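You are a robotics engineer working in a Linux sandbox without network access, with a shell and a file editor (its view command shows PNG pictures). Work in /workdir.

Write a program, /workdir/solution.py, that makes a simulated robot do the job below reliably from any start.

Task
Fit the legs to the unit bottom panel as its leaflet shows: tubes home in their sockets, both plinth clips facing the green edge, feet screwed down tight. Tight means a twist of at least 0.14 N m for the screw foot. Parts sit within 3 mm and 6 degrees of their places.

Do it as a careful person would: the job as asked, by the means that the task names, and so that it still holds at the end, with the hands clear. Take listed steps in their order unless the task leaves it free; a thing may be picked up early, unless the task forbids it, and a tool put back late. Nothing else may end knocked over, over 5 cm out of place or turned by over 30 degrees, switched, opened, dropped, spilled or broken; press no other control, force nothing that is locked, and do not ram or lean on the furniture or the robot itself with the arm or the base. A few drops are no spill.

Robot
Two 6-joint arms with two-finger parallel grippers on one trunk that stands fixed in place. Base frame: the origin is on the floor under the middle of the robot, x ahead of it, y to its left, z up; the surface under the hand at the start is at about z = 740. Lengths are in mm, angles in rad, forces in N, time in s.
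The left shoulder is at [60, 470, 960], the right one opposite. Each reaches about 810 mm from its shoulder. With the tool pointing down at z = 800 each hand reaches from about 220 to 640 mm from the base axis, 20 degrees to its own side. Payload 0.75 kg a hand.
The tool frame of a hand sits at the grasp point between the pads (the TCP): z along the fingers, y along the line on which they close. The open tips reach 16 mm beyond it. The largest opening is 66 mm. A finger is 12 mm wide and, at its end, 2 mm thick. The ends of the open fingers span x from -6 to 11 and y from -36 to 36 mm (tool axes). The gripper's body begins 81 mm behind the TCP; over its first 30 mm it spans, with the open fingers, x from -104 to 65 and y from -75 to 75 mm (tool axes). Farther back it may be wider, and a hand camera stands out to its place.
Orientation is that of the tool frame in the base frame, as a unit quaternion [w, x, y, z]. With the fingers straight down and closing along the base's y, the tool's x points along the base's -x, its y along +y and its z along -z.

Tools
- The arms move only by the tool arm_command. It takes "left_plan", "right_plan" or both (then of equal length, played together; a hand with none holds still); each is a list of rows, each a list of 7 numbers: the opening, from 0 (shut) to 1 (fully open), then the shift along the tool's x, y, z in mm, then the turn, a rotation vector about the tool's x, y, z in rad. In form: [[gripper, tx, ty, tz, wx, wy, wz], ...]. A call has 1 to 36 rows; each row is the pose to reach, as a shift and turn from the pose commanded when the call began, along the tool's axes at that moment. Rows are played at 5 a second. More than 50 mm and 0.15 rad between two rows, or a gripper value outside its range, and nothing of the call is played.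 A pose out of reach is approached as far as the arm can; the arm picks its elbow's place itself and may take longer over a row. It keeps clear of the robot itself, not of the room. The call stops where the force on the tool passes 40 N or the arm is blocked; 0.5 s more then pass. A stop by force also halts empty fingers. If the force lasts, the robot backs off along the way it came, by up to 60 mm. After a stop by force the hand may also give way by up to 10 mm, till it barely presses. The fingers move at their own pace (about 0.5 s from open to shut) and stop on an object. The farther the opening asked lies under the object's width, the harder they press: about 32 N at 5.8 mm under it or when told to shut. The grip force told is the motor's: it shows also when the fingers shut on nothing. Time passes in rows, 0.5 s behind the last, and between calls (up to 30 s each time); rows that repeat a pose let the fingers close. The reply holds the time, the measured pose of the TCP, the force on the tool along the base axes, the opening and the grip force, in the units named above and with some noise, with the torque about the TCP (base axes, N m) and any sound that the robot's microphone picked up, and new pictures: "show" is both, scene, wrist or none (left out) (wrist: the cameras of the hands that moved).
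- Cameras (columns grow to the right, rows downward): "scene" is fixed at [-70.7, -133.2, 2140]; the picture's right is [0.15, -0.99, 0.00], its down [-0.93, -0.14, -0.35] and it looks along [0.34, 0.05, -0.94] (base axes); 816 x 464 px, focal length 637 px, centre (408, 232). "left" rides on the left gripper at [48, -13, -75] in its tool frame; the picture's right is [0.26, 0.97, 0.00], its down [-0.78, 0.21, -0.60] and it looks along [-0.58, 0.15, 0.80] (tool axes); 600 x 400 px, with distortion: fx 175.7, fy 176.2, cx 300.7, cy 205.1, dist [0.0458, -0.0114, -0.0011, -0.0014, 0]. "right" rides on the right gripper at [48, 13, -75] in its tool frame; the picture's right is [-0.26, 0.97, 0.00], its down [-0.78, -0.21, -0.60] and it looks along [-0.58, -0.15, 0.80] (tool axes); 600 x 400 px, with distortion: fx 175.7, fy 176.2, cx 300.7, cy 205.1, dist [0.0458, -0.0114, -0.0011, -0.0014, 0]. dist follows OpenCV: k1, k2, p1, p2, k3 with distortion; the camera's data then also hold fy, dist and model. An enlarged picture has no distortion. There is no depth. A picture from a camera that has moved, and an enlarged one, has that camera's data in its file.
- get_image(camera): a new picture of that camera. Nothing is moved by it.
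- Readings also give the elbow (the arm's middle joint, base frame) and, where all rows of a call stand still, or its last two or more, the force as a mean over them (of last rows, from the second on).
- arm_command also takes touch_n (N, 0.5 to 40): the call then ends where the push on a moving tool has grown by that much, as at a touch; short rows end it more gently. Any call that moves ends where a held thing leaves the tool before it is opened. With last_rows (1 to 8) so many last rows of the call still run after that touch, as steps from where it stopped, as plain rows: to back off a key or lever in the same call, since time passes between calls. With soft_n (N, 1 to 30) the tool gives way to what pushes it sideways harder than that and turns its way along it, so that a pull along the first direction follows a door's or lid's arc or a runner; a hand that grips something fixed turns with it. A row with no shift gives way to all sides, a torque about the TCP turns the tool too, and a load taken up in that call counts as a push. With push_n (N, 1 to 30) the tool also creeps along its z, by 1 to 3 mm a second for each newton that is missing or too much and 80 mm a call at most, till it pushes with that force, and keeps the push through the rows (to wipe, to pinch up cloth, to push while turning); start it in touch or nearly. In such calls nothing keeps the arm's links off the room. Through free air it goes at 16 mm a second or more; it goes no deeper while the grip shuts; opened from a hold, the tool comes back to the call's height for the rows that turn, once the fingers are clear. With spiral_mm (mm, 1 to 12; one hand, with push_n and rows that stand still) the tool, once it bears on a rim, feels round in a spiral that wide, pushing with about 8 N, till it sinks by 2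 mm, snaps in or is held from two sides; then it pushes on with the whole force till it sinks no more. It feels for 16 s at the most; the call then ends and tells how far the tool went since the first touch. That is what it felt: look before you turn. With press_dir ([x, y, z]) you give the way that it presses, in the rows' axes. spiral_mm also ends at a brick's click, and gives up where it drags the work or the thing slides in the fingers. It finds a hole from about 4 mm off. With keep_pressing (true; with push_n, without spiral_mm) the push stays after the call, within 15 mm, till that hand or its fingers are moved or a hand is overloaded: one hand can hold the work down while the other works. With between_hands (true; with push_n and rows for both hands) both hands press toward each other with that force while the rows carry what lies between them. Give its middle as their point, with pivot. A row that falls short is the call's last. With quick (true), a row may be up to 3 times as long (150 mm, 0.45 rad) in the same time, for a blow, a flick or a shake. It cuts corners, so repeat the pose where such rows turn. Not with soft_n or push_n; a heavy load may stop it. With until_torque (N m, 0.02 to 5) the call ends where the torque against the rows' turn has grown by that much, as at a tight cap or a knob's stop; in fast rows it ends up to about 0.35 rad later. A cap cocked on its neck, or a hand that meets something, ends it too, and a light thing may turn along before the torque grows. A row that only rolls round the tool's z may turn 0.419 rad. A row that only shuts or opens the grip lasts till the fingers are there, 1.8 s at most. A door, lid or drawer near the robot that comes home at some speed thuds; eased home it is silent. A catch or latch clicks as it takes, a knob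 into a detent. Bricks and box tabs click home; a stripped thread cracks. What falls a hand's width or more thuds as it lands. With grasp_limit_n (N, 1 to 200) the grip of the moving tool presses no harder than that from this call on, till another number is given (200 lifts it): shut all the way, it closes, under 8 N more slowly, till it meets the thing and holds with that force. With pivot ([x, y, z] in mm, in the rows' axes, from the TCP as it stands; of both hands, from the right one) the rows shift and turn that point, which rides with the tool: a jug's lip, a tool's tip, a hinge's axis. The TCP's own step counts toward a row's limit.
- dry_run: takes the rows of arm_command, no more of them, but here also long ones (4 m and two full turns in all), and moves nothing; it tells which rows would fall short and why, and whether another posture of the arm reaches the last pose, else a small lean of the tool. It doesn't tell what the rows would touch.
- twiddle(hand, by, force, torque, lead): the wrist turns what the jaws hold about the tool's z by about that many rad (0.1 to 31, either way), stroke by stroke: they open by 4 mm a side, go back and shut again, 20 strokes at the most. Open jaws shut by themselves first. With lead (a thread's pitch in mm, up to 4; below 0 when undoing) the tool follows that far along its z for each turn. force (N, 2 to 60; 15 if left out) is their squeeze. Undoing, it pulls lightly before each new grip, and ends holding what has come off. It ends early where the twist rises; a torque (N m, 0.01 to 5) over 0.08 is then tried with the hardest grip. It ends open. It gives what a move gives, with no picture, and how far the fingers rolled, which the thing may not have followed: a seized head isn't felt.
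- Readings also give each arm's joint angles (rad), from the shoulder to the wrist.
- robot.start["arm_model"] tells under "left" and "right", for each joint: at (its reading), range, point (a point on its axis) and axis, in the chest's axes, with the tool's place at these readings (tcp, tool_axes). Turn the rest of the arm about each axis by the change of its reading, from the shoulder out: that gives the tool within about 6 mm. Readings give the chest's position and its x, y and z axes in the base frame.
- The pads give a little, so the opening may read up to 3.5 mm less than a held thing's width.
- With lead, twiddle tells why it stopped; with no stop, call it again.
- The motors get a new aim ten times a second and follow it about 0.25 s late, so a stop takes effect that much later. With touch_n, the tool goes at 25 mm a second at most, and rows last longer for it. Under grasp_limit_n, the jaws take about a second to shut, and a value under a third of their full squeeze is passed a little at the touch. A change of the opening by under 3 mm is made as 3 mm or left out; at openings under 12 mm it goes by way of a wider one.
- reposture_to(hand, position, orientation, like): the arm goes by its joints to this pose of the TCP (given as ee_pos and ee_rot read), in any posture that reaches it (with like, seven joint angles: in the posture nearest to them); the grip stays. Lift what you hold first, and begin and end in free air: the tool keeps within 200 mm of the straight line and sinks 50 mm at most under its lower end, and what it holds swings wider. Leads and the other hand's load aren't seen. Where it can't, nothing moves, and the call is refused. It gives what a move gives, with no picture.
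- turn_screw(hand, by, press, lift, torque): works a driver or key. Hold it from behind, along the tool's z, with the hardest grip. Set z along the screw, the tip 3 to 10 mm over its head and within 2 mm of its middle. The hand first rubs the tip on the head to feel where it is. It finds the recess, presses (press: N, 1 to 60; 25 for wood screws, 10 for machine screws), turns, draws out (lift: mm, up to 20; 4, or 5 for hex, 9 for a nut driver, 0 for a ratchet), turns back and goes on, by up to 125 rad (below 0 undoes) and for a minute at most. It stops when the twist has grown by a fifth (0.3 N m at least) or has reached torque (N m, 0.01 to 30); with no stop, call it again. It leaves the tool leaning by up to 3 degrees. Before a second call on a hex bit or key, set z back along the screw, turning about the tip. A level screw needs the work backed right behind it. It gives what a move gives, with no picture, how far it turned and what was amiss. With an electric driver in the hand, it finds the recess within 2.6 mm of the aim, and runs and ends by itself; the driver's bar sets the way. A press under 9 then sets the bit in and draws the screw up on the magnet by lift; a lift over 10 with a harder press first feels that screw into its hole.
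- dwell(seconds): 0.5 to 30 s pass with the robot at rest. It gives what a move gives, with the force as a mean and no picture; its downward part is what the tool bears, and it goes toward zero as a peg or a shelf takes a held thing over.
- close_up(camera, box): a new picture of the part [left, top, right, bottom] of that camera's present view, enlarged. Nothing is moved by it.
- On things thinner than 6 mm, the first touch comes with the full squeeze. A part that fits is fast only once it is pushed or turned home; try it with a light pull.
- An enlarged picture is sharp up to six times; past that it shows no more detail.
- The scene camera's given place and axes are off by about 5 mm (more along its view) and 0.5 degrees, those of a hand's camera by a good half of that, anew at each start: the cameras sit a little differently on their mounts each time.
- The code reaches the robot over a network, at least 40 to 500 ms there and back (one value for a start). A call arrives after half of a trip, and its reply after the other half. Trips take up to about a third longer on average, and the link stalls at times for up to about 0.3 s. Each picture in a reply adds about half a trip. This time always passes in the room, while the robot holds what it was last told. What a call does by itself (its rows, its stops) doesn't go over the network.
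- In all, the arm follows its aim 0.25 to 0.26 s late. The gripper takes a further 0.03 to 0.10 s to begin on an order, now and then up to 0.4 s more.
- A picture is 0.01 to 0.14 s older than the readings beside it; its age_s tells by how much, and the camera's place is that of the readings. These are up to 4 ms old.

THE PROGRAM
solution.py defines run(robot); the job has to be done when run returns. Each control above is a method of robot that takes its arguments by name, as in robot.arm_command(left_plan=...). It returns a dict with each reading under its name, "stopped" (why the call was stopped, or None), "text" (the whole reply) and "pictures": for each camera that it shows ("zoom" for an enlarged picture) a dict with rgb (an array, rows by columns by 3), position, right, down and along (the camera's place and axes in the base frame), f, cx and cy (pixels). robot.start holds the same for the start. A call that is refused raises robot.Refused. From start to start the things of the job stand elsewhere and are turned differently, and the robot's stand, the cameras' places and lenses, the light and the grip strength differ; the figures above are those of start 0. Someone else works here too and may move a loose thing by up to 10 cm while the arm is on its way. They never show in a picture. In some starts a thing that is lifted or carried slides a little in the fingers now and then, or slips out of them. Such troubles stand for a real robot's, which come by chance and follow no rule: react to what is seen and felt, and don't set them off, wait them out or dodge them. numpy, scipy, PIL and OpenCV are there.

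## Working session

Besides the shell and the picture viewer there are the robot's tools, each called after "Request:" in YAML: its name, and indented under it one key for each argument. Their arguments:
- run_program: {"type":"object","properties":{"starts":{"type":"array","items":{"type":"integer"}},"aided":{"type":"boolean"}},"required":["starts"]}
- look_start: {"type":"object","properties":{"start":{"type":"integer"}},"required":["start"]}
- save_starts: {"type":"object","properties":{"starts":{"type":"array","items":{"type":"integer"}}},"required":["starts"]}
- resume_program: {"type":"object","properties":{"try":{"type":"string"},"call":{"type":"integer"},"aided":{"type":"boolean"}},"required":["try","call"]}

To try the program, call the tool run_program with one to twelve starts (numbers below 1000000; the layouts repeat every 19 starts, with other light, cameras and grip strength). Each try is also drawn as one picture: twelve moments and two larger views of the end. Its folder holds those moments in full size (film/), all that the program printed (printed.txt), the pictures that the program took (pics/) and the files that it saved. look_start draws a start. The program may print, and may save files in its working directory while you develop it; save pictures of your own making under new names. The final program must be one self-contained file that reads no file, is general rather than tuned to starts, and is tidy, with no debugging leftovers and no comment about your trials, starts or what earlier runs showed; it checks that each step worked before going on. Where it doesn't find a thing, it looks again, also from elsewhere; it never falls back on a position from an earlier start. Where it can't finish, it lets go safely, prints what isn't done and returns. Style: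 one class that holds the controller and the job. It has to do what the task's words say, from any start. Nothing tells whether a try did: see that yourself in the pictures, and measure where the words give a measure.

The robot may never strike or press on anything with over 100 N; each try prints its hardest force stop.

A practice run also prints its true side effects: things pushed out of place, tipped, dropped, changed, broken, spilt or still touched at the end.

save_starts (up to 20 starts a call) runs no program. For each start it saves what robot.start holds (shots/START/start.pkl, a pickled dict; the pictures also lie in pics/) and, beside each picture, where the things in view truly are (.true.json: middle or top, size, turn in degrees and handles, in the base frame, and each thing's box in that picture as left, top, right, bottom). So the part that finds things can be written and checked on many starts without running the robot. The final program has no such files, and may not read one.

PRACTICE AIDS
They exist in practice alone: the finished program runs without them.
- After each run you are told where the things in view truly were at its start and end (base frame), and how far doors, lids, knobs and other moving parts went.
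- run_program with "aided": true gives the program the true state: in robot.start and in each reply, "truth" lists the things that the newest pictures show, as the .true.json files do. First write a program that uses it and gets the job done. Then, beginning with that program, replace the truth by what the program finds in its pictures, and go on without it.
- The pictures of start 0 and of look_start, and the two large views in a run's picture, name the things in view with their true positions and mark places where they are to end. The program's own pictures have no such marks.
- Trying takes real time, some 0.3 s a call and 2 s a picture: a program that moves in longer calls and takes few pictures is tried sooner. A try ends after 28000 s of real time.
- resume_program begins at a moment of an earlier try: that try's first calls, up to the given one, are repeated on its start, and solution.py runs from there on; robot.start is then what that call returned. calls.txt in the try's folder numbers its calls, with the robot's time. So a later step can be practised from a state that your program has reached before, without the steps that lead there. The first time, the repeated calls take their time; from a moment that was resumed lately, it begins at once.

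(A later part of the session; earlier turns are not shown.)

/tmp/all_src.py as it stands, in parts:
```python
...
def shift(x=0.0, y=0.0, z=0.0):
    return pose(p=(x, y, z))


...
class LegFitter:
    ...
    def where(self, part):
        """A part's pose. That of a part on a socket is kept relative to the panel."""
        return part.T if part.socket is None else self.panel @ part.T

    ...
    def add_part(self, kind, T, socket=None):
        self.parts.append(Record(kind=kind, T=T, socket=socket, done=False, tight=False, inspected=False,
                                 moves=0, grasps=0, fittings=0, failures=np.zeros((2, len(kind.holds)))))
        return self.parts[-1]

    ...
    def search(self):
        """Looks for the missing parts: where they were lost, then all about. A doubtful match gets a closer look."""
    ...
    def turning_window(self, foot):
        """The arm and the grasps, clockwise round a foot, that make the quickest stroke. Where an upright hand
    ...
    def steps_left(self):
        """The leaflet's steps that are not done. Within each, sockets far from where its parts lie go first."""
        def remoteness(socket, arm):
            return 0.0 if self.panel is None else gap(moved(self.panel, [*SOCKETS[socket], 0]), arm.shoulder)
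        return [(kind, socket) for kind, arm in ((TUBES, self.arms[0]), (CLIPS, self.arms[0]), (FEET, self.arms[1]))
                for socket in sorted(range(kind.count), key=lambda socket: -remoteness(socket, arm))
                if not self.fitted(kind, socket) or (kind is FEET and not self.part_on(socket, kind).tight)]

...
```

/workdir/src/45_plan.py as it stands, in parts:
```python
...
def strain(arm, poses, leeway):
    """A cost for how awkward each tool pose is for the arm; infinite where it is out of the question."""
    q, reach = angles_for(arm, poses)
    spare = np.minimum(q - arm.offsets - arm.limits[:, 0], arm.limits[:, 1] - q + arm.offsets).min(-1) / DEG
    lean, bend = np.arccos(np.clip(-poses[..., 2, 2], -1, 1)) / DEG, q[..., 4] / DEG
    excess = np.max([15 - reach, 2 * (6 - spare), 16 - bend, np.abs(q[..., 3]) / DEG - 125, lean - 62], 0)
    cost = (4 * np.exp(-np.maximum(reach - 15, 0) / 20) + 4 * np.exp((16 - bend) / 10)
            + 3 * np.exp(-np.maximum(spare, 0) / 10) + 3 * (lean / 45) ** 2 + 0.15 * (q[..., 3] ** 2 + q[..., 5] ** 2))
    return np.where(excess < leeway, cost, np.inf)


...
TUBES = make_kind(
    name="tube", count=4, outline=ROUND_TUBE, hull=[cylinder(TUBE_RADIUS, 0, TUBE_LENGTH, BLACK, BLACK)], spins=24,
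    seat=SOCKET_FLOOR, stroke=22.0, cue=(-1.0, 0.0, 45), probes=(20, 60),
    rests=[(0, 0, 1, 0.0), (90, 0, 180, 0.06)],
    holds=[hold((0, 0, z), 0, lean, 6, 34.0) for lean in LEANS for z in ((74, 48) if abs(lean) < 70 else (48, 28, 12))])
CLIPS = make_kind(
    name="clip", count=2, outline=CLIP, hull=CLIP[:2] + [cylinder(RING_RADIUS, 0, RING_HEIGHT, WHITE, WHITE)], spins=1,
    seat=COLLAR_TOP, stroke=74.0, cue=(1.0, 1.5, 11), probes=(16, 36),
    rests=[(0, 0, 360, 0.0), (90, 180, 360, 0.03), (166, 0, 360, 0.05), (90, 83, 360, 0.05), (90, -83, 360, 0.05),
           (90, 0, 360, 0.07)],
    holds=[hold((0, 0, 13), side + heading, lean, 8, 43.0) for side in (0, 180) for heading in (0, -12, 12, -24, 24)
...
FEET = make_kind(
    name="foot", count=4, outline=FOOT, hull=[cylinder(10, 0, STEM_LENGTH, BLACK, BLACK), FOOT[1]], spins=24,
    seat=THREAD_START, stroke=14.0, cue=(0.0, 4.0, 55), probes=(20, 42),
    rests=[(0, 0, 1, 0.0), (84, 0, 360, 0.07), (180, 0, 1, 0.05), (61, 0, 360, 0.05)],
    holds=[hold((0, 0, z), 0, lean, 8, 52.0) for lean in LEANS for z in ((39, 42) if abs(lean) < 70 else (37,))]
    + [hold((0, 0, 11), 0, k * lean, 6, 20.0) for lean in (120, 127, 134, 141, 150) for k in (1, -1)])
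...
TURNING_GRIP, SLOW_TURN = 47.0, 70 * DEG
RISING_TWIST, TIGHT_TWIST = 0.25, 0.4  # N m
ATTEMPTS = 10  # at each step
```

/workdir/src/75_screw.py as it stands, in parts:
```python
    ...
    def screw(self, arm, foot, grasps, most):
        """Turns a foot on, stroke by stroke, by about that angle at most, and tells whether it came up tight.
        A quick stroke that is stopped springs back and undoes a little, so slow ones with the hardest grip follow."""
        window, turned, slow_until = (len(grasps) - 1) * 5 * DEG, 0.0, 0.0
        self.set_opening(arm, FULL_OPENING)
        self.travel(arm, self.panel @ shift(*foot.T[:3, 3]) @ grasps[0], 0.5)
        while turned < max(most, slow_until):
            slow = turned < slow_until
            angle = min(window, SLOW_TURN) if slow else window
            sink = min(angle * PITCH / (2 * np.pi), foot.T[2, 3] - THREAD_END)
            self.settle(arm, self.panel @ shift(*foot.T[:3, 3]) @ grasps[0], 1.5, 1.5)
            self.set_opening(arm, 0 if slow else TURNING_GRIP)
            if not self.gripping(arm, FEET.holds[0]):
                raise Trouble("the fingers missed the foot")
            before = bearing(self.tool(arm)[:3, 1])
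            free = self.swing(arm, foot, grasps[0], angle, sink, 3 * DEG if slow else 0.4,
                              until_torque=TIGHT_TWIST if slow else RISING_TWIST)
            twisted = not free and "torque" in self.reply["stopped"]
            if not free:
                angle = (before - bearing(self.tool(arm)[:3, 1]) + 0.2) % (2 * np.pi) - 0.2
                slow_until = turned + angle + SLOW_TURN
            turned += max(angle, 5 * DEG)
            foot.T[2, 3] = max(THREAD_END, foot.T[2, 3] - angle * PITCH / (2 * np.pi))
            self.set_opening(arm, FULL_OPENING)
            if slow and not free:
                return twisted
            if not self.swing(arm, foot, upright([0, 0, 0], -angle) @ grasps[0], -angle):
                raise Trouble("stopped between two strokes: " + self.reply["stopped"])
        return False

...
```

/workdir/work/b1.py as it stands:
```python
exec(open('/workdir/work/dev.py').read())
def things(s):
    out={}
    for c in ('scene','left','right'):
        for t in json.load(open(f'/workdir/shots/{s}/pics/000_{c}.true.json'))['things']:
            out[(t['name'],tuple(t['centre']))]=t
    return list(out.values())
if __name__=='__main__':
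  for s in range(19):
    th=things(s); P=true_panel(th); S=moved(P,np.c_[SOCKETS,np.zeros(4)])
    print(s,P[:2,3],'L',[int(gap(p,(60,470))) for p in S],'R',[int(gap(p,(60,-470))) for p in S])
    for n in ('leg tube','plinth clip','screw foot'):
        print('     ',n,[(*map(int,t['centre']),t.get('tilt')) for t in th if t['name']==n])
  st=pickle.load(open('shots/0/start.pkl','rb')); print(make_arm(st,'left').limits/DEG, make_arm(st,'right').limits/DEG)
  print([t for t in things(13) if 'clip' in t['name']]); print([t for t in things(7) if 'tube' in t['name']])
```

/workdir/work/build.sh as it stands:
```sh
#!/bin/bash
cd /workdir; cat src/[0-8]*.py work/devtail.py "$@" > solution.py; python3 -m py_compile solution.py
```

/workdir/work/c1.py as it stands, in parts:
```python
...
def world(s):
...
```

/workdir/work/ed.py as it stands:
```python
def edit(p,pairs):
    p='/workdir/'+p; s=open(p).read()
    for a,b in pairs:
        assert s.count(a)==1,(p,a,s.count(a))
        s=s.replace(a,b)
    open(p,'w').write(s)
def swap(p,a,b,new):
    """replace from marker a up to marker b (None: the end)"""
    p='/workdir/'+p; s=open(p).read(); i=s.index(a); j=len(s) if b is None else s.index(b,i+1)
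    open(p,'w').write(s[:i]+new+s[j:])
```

Request:
resume_program:
  try: "024_start34"
  call: 460

```text
start 34: the program ran to its end; ended at 841 s after 1 calls; force stops 0; side effects: plinth foot2 is still touched; picture: runs/026_start34/film.png
truly, at the start (base frame, mm): unit bottom panel middle [483.0, 99.0, 773.0], turned -89.0 degrees; leg tube middle [555.0, 470.0, 797.0], turned 82.0 degrees; leg tube middle [599.0, 285.0, 797.0], turned -176.0 degrees; leg tube middle [475.0, 469.0, 797.0], turned 127.0 degrees; leg tube middle [546.0, 325.0, 797.0], turned -89.0 degrees; plinth clip middle [363.0, 495.0, 765.0], turned 115.0 degrees; plinth clip middle [347.0, 354.0, 765.0], turned -113.0 degrees; screw foot middle [347.0, -232.0, 771.0], turned -13.0 degrees; screw foot middle [472.0, -291.0, 771.0], turned 155.0 degrees; screw foot middle [568.0, -97.0, 771.0], turned 81.0 degrees; screw foot middle [559.0, -216.0, 773.0], turned -5.0 degrees; unit legs kit board middle [474.0, 99.0, 758.0], turned -89.0 degrees
truly, at the end (base frame, mm): unit bottom panel middle [480.0, 102.0, 773.0], turned -88.0 degrees; leg tube middle [551.0, 209.0, 823.0], turned 90.0 degrees; leg tube middle [401.0, 204.0, 823.0], turned 149.0 degrees; leg tube middle [558.0, -1.0, 823.0], turned 148.0 degrees; leg tube middle [409.0, -6.0, 823.0], turned -148.0 degrees; plinth clip middle [399.0, -7.0, 813.0], turned -88.0 degrees; plinth clip middle [392.0, 204.0, 813.0], turned -87.0 degrees; screw foot middle [551.0, 209.0, 867.0], turned -89.0 degrees; screw foot middle [401.0, 204.0, 867.0], turned 93.0 degrees; screw foot middle [558.0, -1.0, 867.0], turned 108.0 degrees; screw foot middle [560.0, -216.0, 772.0], turned -5.0 degrees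; unit legs kit board middle [474.0, 99.0, 758.0], turned -89.0 degrees; unit legs leaflet middle [789.0, 43.0, 873.0], turned -91.0 degrees; brown mailer right inner wall middle [453.0, 809.0, 741.0], turned to 0.0 degrees (shut 90.0, open 0.0)
truly, parts that move: brown mailer right inner wall turns from 90 (shut) to 0 (open) degrees: 0 at the start, 0 to 0 on the way, 0 at the end; brown mailer right wall top turns from 90 (shut) to 0 (open) degrees: 0 at the start, 0 to 0 on the way, 0 at the end; brown mailer right back ear turns from 90 (shut) to 0 (open) degrees: 0 at the start, 0 to 0 on the way, 0 at the end; brown mailer right outer wall turns from 90 (shut) to 0 (open) degrees: -0 at the start, -0 to -0 on the way, -0 at the end; brown mailer right front ear turns from 90 (shut) to 0 (open) degrees: -0 at the start, -0 to -0 on the way, -0 at the end
stopped in row 9 (right hand): the torque grew by the amount asked; the commanded pose is now the measured one [0.08, -0.19, 0.07] 3.1000000000000227 [-0.13, 0.2, 0.12]
```

```bash
cd /workdir && python3 - <<'E'
import glob,re,numpy as np,collections
Z=collections.defaultdict(list); lay=collections.defaultdict(list)
for f in sorted(glob.glob('runs/02[2-4]*/log.txt')):
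    lean=0
    for l in open(f):
        m=re.search(r'window (\w+) lean (\d+)',l)
        if m:
            lean=int(m[2])
            if lean>2: lay[int(f.split('start')[1].split('/')[0])%19].append(lean)
        m=re.search(r'stroke (\S+) of (\S+) (\w+) F.*M \[(.*)\]',l)
        if m and m[3]=='True': Z[lean>2].append(float(m[4].split()[2]))
for k,z in Z.items(): print(k,len(z),np.percentile(z,[0,50,90,99]).round(),np.sort(z)[-16:])
print(dict(lay))
E
```

```text
True 184 [ 2. 11. 15. 76.] [16. 16. 16. 17. 18. 19. 20. 24. 30. 31. 33. 35. 71. 76. 78. 98.]
False 124 [ 2.  8. 12. 15.] [12. 12. 12. 12. 13. 13. 13. 13. 13. 13. 13. 14. 14. 14. 15. 15.]
{10: [45, 20], 12: [15, 15, 15], 15: [45, 5, 45], 16: [5, 45, 5, 5, 45, 5], 2: [30, 30, 30], 3: [10, 10], 6: [25, 45], 8: [5, 15], 9: [25, 35], 0: [10, 15], 1: [20, 20], 11: [45, 25], 13: [25, 25], 14: [35, 30], 17: [20, 40, 20, 40], 18: [10, 45, 10, 5, 45], 7: [25, 40]}
```

```bash
cd /workdir && cat > /tmp/e.py <<'E'
exec(open('/workdir/work/ed.py').read())
edit('src/75_screw.py',[('''            twisted = not free and "torque" in self.reply["stopped"]
''','''            twist = self.reply[arm.name + "_wrist_torque"][2]
            twisted = twist > SLIPPING_TWIST or (not free and "torque" in self.reply["stopped"])
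'''),('''            if slow and not free:
''','''            if slow and (twisted or not free):
''')])
edit('src/45_plan.py',[('RISING_TWIST, TIGHT_TWIST = 0.25, 0.4  # N m','RISING_TWIST, TIGHT_TWIST, SLIPPING_TWIST = 0.25, 0.4, 0.55  # N m')])
E
python3 /tmp/e.py; cat work/c1.py work/par.sh; echo; cat work/c9.py | head -40
```

```text
exec(open('/workdir/work/b1.py').read().split("if __name__")[0])
def world(s):
    st=pickle.load(open(f'/workdir/shots/{s}/start.pkl','rb'))
    J=LegFitter(Record(start=st)); th=pickle.load(open('/workdir/work/truths.pkl','rb'))[s]
    J.panel=true_panel(th); J.parts=[]
    for t in th:
        c=np.array(t['centre']); y=(t.get('yaw',0)+90)*DEG
        if 'board' in t['name']: J.board=upright([*c[:2],BOARD_Z],y)
        if 'leaflet' in t['name']: J.leaflet=upright([*c[:2],TABLE_Z],y)@shift(-96.5)@pose(rot([0,28.7*DEG,0]))
        if t['name']=='leg tube':
            T=upright(c-[0,0,48],y) if t['tilt']<45 else upright([*c[:2],740])@TUBES.rests[1].T
            J.parts.append(Record(kind=TUBES,T=T,socket=None,done=False,moves=0,failures=0))
        if t['name']=='plinth clip':
            T=upright(c-[0,0,16],y)@shift(8) if t['tilt']<45 else upright([*c[:2],740],4*DEG)@CLIPS.rests[1].T
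            J.parts.append(Record(kind=CLIPS,T=T,socket=None,done=False,moves=0,failures=0))
        if t['name']=='screw foot': J.parts.append(Record(kind=FEET,T=upright(c-[0,0,22]),socket=None,done=False,moves=0,failures=0))
    if J.leaflet is None: J.leaflet=J.board@shift(190,0,-9)@pose(rot([0,28.7*DEG,0]))
    return J
if __name__=='__main__':
  for s in map(int,sys.argv[1:]):
    J=world(s); out=[]; t0=time.time()
    for kind,socks,a in ((TUBES,range(4),0),(CLIPS,range(2),0),(FEET,range(4),1)):
        for k in sorted(socks,key=lambda k:-gap(moved(J.panel,[*SOCKETS[k],0]),J.arms[a].shoulder)):
            txt=kind.name[0]+str(k)+':'
            for n in range(6):
                m=J.plan_move(kind,k)
                if m is None: txt+='FAIL'; break
                l=m.hold.lean/DEG
                txt+='%s%d'%(m.arm.name[0].upper(),round(l))+('p' if m.hold.width<5 else '')+('[%d]'%m.cost if n==0 else '')
                m.part.moves+=1; m.part.socket=m.socket; m.part.T=m.T if m.socket is None else shift(*SOCKETS[m.socket],kind.seat)
                if m.socket==k:
                    m.part.done=True
                    if kind is FEET: m.part.T=shift(z=-12)@m.part.T
                    break
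                txt+='>n%d>'%m.socket if m.socket is not None else '>(%d,%d%s)>'%(*moved(inverse(J.panel),moved(m.T,kind.middle))[:2].round(),'' if m.T[2,2]>.9 else ' ly')
            out.append(txt)
    print(s,'%.0fs'%(time.time()-t0),' '.join(out),flush=True)
#!/bin/bash
# par.sh script args...: runs the script on two halves of the args
s=$1; shift; n=$#; h=$(( (n+1)/2 )); a=("$@")
(OMP_NUM_THREADS=1 OPENBLAS_NUM_THREADS=1 python3 $s "${a[@]:0:h}" > /tmp/o1 2>&1 & OMP_NUM_THREADS=1 OPENBLAS_NUM_THREADS=1 python3 $s "${a[@]:h}" > /tmp/o2 2>&1; wait); cat /tmp/o1 /tmp/o2

# random fallen parts: can they be planned to a socket?
exec(open('/workdir/work/c1.py').read().split("\nif __name__")[0])
def scenario(seed):
    rng=np.random.default_rng(seed); J=world(int(rng.integers(19))); kind=(TUBES,CLIPS,FEET,FEET)[seed%4]
    ps=J.parts; J.parts=[]
    for p in ps: J.add_part(p.kind,p.T)
    steps=J.steps_left(); mine=[i for i,s in enumerate(steps) if s[0] is kind]; at=int(rng.choice(mine))
    for kd,k in steps[:at]:
        p=J.loose(kd)[0]; p.socket=k; p.done=p.tight=True; p.T=shift(*SOCKETS[k],kd.seat-12*(kd is FEET))
    p=J.loose(kind)[0]; J.parts=[o for o in J.parts if o is not p]; socket=steps[at][1]
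    r=int(rng.integers(kind is not FEET,len(kind.rests))); r=3 if kind is FEET and r==1 else r
    for _ in range(999):
        c=p.T[:3,3]+(moved(J.panel,[*SOCKETS[socket],0])-p.T[:3,3])*rng.choice([0,0,rng.random(),1])+np.r_[rng.normal(0,45,2),0]
        z=J.floor_heights(c[None],True)[0]; T=upright([*c[:2],z],rng.random()*6.28)@kind.rests[r].T; W=moved(T,kind.corners)
        hi=[b for b in J.obstacles() if b.T[2,3]+b.half[2]>z+3]
        if room_left([patch_of(kind.corners,0.0)],T[None],hi).min()>0 and (J.floor_heights(W,True)==z).all(): break
    q=J.add_part(kind,T)
    return J,q,socket,r
def solve(J,q,socket):
    kind=q.kind; txt=''
    for o in J.loose(kind):
        if o is not q: o.failures[:]=np.inf
    for n in range(6):
        m=J.plan_move(kind,socket)
        if m is None: return 'FAIL '+txt
        txt+='%s%d/%d'%(m.arm.name[0].upper(),round(m.hold.lean/DEG),m.hold.width)+('[%d]'%m.cost if n==0 else '')
        if m.socket is not None: return 'ok '+txt
        q.moves+=1; q.T=m.T; txt+='>(%.1f)>'%m.T[2,2]
        if kind is FEET and abs(m.T[2,2])<.2:
            c=moved(m.T,kind.middle); q.T=upright([*c[:2],J.floor_heights(c[None],True)[0]],bearing(m.T[:3,2]))@kind.rests[3].T
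    return 'LOOP '+txt
if __name__=='__main__':
  for seed in map(int,sys.argv[1:]):
    J,q,socket,r=scenario(seed); t0=time.time(); c=moved(q.T,q.kind.middle); z=J.floor_heights(c[None],True)[0]
    print(q.kind.name,'rest',r,solve(J,q,socket),'seed',seed,c[:2].round(),z,'%.0fs'%(time.time()-t0),flush=True)
```

```bash
cd /workdir && time work/par.sh work/c1.py $(seq 0 18) 2>&1 | cut -c1-200 > /tmp/c1_before.txt; cat /tmp/c1_before.txt
```

```text
0 5s t3:L0[19]>(-90,35)>R20 t1:L40[8] t2:L20[4] t0:L20[4] c1:L10p[26]>(-90,0)>R0 c0:L0[7] f2:R40[10] f0:R30[4] f3:R10[2] f1:R-10[1]
1 7s t3:L90[36]>(-90,0 ly)>L50 t1:L20[4] t2:L20[4] t0:L20[5] c1:L0[7] c0:L0[8] f2:L10[2] f0:R-20[22]>(-90,-35)>L0 f3:R30[6] f1:R20[2]
2 3s t3:L30[5] t1:L20[4] t2:L20[4] t0:L20[4] c1:L0[7] c0:L0[10] f2:L20[7] f0:R-20[23]>(-90,-35)>L0 f3:R40[7] f1:R20[3]
3 5s t3:L0[19]>(-90,35)>R20 t1:L30[6] t2:L20[4] t0:L20[4] c1:L10p[26]>(-90,0)>R0 c0:L0[7] f2:R50[12] f0:R30[5] f3:R-20[3] f1:R0[2]
4 6s t0:L40[10] t2:L20[4] t1:L20[4] t3:L20[4] c0:L0p[27]>(0,0)>R10 c1:L0[9] f1:R50[12] f3:R30[6] f0:R10[3] f2:R0[2]
5 7s t3:L30[6] t1:L-120[43]>(0,35 ly)>R60 t2:L20[5] t0:L30[8] c1:L10[10] c0:L0[11] f2:R50[12] f0:R30[6] f3:R-10[2] f1:R0[2]
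6 5s t3:L0[22]>(-90,35)>R30 t1:L30[8] t2:L30[5] t0:L20[4] c1:L10p[30]>(-90,0)>R10 c0:L0[7] f2:R-10[21]>(-90,-35)>L20 f0:R40[10] f3:R30[6] f1:R20[3]
7 9s t3:L105[40]>(-90,0 ly)>R40 t1:L120[41]>(-90,0 ly)>R50 t2:L20[4] t0:L20[4] c1:L0p[30]>(-90,0)>R10 c0:L0[7] f2:R-10[21]>(-90,-35)>L20 f0:R40[10] f3:R30[5] f1:R10[2]
8 7s t3:L-90[43]>(-45,35 ly)>R40 t1:L30[6] t2:L20[4] t0:L20[4] c1:L0p[27]>(-90,0)>R0 c0:L0[7] f2:R50[14] f0:R30[6] f3:R20[3] f1:R0[1]
9 7s t3:L105[55]>(-90,0 ly)>R50>(91,-210)>R30 t1:L40[8] t2:L30[5] t0:L20[4] c1:L10p[29]>(-90,0)>R10 c0:L0[7] f2:R-10[21]>(-90,-35)>L20 f0:R40[8] f3:R-30[6] f1:R10[2]
10 4s t3:R40[11] t1:L50[14] t2:L40[8] t0:L20[3] c1:L10p[29]>(-90,0)>R0 c0:L0[9] f2:R50[14] f0:R30[5] f3:R20[3] f1:R0[1]
11 5s t3:L10[21]>(-90,35)>R20 t1:L50[13] t2:L30[8] t0:L20[4] c1:L10p[29]>(-90,0)>R0 c0:L0[8] f2:R60[17] f0:R30[6] f3:R20[4] f1:R0[1]
12 11s t3:L10[19]>(-90,35)>R20 t1:L105[35]>(-90,0 ly)>R60 t2:L20[4] t0:L20[4] c1:L10p[25]>(-90,0)>R0 c0:L0[9] f2:R30[7] f0:R20[4] f3:R0[2] f1:R0[2]
13 10s t3:L30[5] t1:L20[4] t2:L20[4] t0:L20[5] c1:L90[50]>(90,370 ly)>L-30>(-45,0)>L0 c0:L0[10] f2:L20[7] f0:R50[14] f3:R30[4] f1:R-10[2]
14 3s t1:L30[5] t3:L20[4] t0:L20[4] t2:L20[4] c1:L20[15] c0:L0[9] f3:R60[17] f2:R30[5] f1:R30[5] f0:R0[1]
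15 4s t3:L40[10] t1:L20[4] t2:L20[3] t0:L20[4] c1:L-20[10] c0:L0[7] f2:R-20[24]>(-90,-35)>L10 f0:R60[18] f3:R40[9] f1:R20[3]
16 2s t3:L50[13] t1:L20[5] t2:L20[4] t0:L20[4] c1:L-20[12] c0:L0[6] f2:L40[9] f0:R60[18] f3:R40[8] f1:R10[3]
17 4s t3:L0[23]>(-90,35)>R40 t1:L30[6] t2:L20[4] t0:L20[4] c1:L0p[31]>(-90,0)>R20 c0:L0[7] f2:R-10[21]>(-90,-35)>L20 f0:R50[12] f3:R30[7] f1:R10[2]
18 3s t3:L0[24]>(-90,-35)>R40 t1:L20[4] t2:L20[3] t0:L20[4] c1:L20[12] c0:L0[11] f2:L40[16] f0:R60[19] f3:R40[8] f1:R20[4]
real	1m2.492s
user	1m42.640s
sys	0m3.614s
```

```bash
cd /workdir && cat > work/c10.py <<'E'
exec(open('/workdir/work/c1.py').read().split("\nif __name__")[0])
for s in map(int,sys.argv[1:]):
    J=world(s); J.parts=[]; out=[]
    for k in range(4): J.add_part(TUBES,shift(*SOCKETS[k],8),k)
    for k in range(2): J.add_part(CLIPS,shift(*SOCKETS[k],30),k)
    for kind,k in J.steps_left()[6:]:
        f=J.add_part(FEET,shift(*SOCKETS[k],THREAD_END),k)
        try: a,g=J.turning_window(f); out.append('%s%d/%d'%(a.name[0],round(np.arccos(-g[0][2,2]-1e-12)/DEG),5*len(g)))
        except Trouble: out.append('NONE')
    print(s,*out,end=' | ')
E
work/par.sh work/c10.py $(seq 0 18); echo; cat > /tmp/e.py <<'E'
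exec(open('/workdir/work/ed.py').read())
edit('src/45_plan.py',[('''    return np.where(excess < leeway, cost, np.inf)''','''    return np.where(excess < leeway, cost + 8 * np.exp(np.minimum(excess, leeway) / 3), np.inf)''')])
E
python3 /tmp/e.py; work/par.sh work/c10.py $(seq 0 18); echo;  work/par.sh work/c1.py $(seq 0 18) 2>&1 | cut -c1-200 > /tmp/c1_after.txt; python3 - <<'E'
import re
for a,b in zip(open('/tmp/c1_before.txt'),open('/tmp/c1_after.txt')):
    A=re.split(r' (?=[tcf]\d:)',a.strip()); B=re.split(r' (?=[tcf]\d:)',b.strip())
    d=[x+' => '+y for x,y in zip(A[1:],B[1:]) if re.sub(r'\[\d+\]','',x)!=re.sub(r'\[\d+\]','',y)]
    if d: print(A[0].split()[0],d)
E
```

```text
0 l15/145 l0/340 r0/340 r0/335 | 1 l0/340 l0/335 l20/130 l0/340 | 2 l0/340 l0/340 l30/125 l0/340 | 3 l10/150 l0/335 r0/335 r0/340 | 4 l0/340 l0/335 r0/340 r0/340 | 5 l0/335 l0/335 r0/340 r0/340 | 6 l25/120 l0/340 r40/110 r0/340 | 7 l25/130 l0/340 r40/115 r0/335 | 8 l10/160 l0/335 r15/140 r0/335 | 9 l25/125 l0/335 r35/115 r0/335 | 10 l45/110 l0/340 r20/130 r0/340 | 11 l45/110 l0/340 r25/130 r0/340 | 12 l20/145 l0/340 r0/340 r0/335 | 13 l0/335 l0/340 l30/120 r0/340 | 14 l0/340 l0/340 l35/125 l0/340 | 15 l0/335 l0/340 r45/85 r10/150 | 16 l15/155 l0/340 r45/90 r5/160 | 17 l15/120 l0/340 r45/110 r0/340 | 18 l0/340 l0/340 r45/90 r10/150 | 
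0 l15/145 l0/340 r0/340 r0/335 | 1 l0/340 l0/335 l20/130 l0/340 | 2 l0/340 l0/340 l30/125 l0/340 | 3 l10/150 l0/335 r0/335 r0/340 | 4 l0/340 l0/335 r0/340 r0/340 | 5 l0/335 l0/335 r0/340 r0/340 | 6 l25/120 l0/340 r40/110 r0/340 | 7 l25/130 l0/340 r40/115 r0/335 | 8 l10/160 l0/335 r15/140 r0/335 | 9 l25/125 l0/335 r35/115 r0/335 | 10 l45/110 l0/340 r20/130 r0/340 | 11 l45/110 l0/340 r25/130 r0/340 | 12 l20/145 l0/340 r0/340 r0/335 | 13 l0/335 l0/340 l30/120 r0/340 | 14 l0/340 l0/340 l35/125 l0/340 | 15 l0/335 l0/340 r45/85 r10/150 | 16 l15/155 l0/340 r45/90 r5/160 | 17 l15/120 l0/340 r45/110 r0/340 | 18 l0/340 l0/340 r45/90 r10/150 | 
0 ['f2:R40[10] => f2:R-50[11]']
1 ['t3:L90[36]>(-90,0 ly)>L50 => t3:L105[38]>(0,35 ly)>L40']
2 ['f2:L20[7] => f2:L30[7]']
5 ['t1:L-120[43]>(0,35 ly)>R60 => t1:L20[4]', 't2:L20[5] => t2:L30[8]', 't0:L30[8] => t0:L105[52]>(-90,0 ly)>L50']
6 ['t1:L30[8] => t1:L40[8]']
7 ['c1:L0p[30]>(-90,0)>R10 => c1:L0p[30]>(-90,0)>R20', 'f0:R40[10] => f0:R50[12]']
9 ['t3:L105[55]>(-90,0 ly)>R50>(91,-210)>R30 => t3:L-120[59]>(-45,0 ly)>R50>(-90,35)>R30']
11 ['t2:L30[8] => t2:L40[8]', 'f2:R60[17] => f2:R10[22]>(-90,0)>L30']
12 ['t1:L105[35]>(-90,0 ly)>R60 => t1:L105[36]>(-90,0 ly)>R50', 'c0:L0[9] => c0:L-10[9]', 'f2:R30[7] => f2:R40[7]']
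13 ['c1:L90[50]>(90,370 ly)>L-30>(-45,0)>L0 => c1:L90[51]>(90,370 ly)>L50>(-45,0)>L0', 'f2:L20[7] => f2:L30[8]']
14 ['f3:R60[17] => f3:R10[18]>(-90,0)>L10']
15 ['f0:R60[18] => f0:R-20[23]>(-90,-35)>L0']
16 ['f0:R60[18] => f0:R-20[22]>(-90,-35)>L10']
18 ['f0:R60[19] => f0:R-20[23]>(-90,-35)>L0']
```

```bash
cd /workdir && time work/par.sh work/c9.py $(seq 0 79) > /tmp/c9.txt 2>&1; grep -c " ok " /tmp/c9.txt; grep -v " ok " /tmp/c9.txt | cut -c1-140; awk '{ if (length($0)>120) print FILENAME": "FNR}' src/*.py
```

```text
79
foot rest 3 FAIL  seed 63 [513. -42.] 767.0 10s
real	2m18.019s
user	4m3.528s
sys	0m9.049s
```

```bash
cd /workdir && work/build.sh && rm -rf snap/src && cp -r src snap/src
```

```text
(no output)
```

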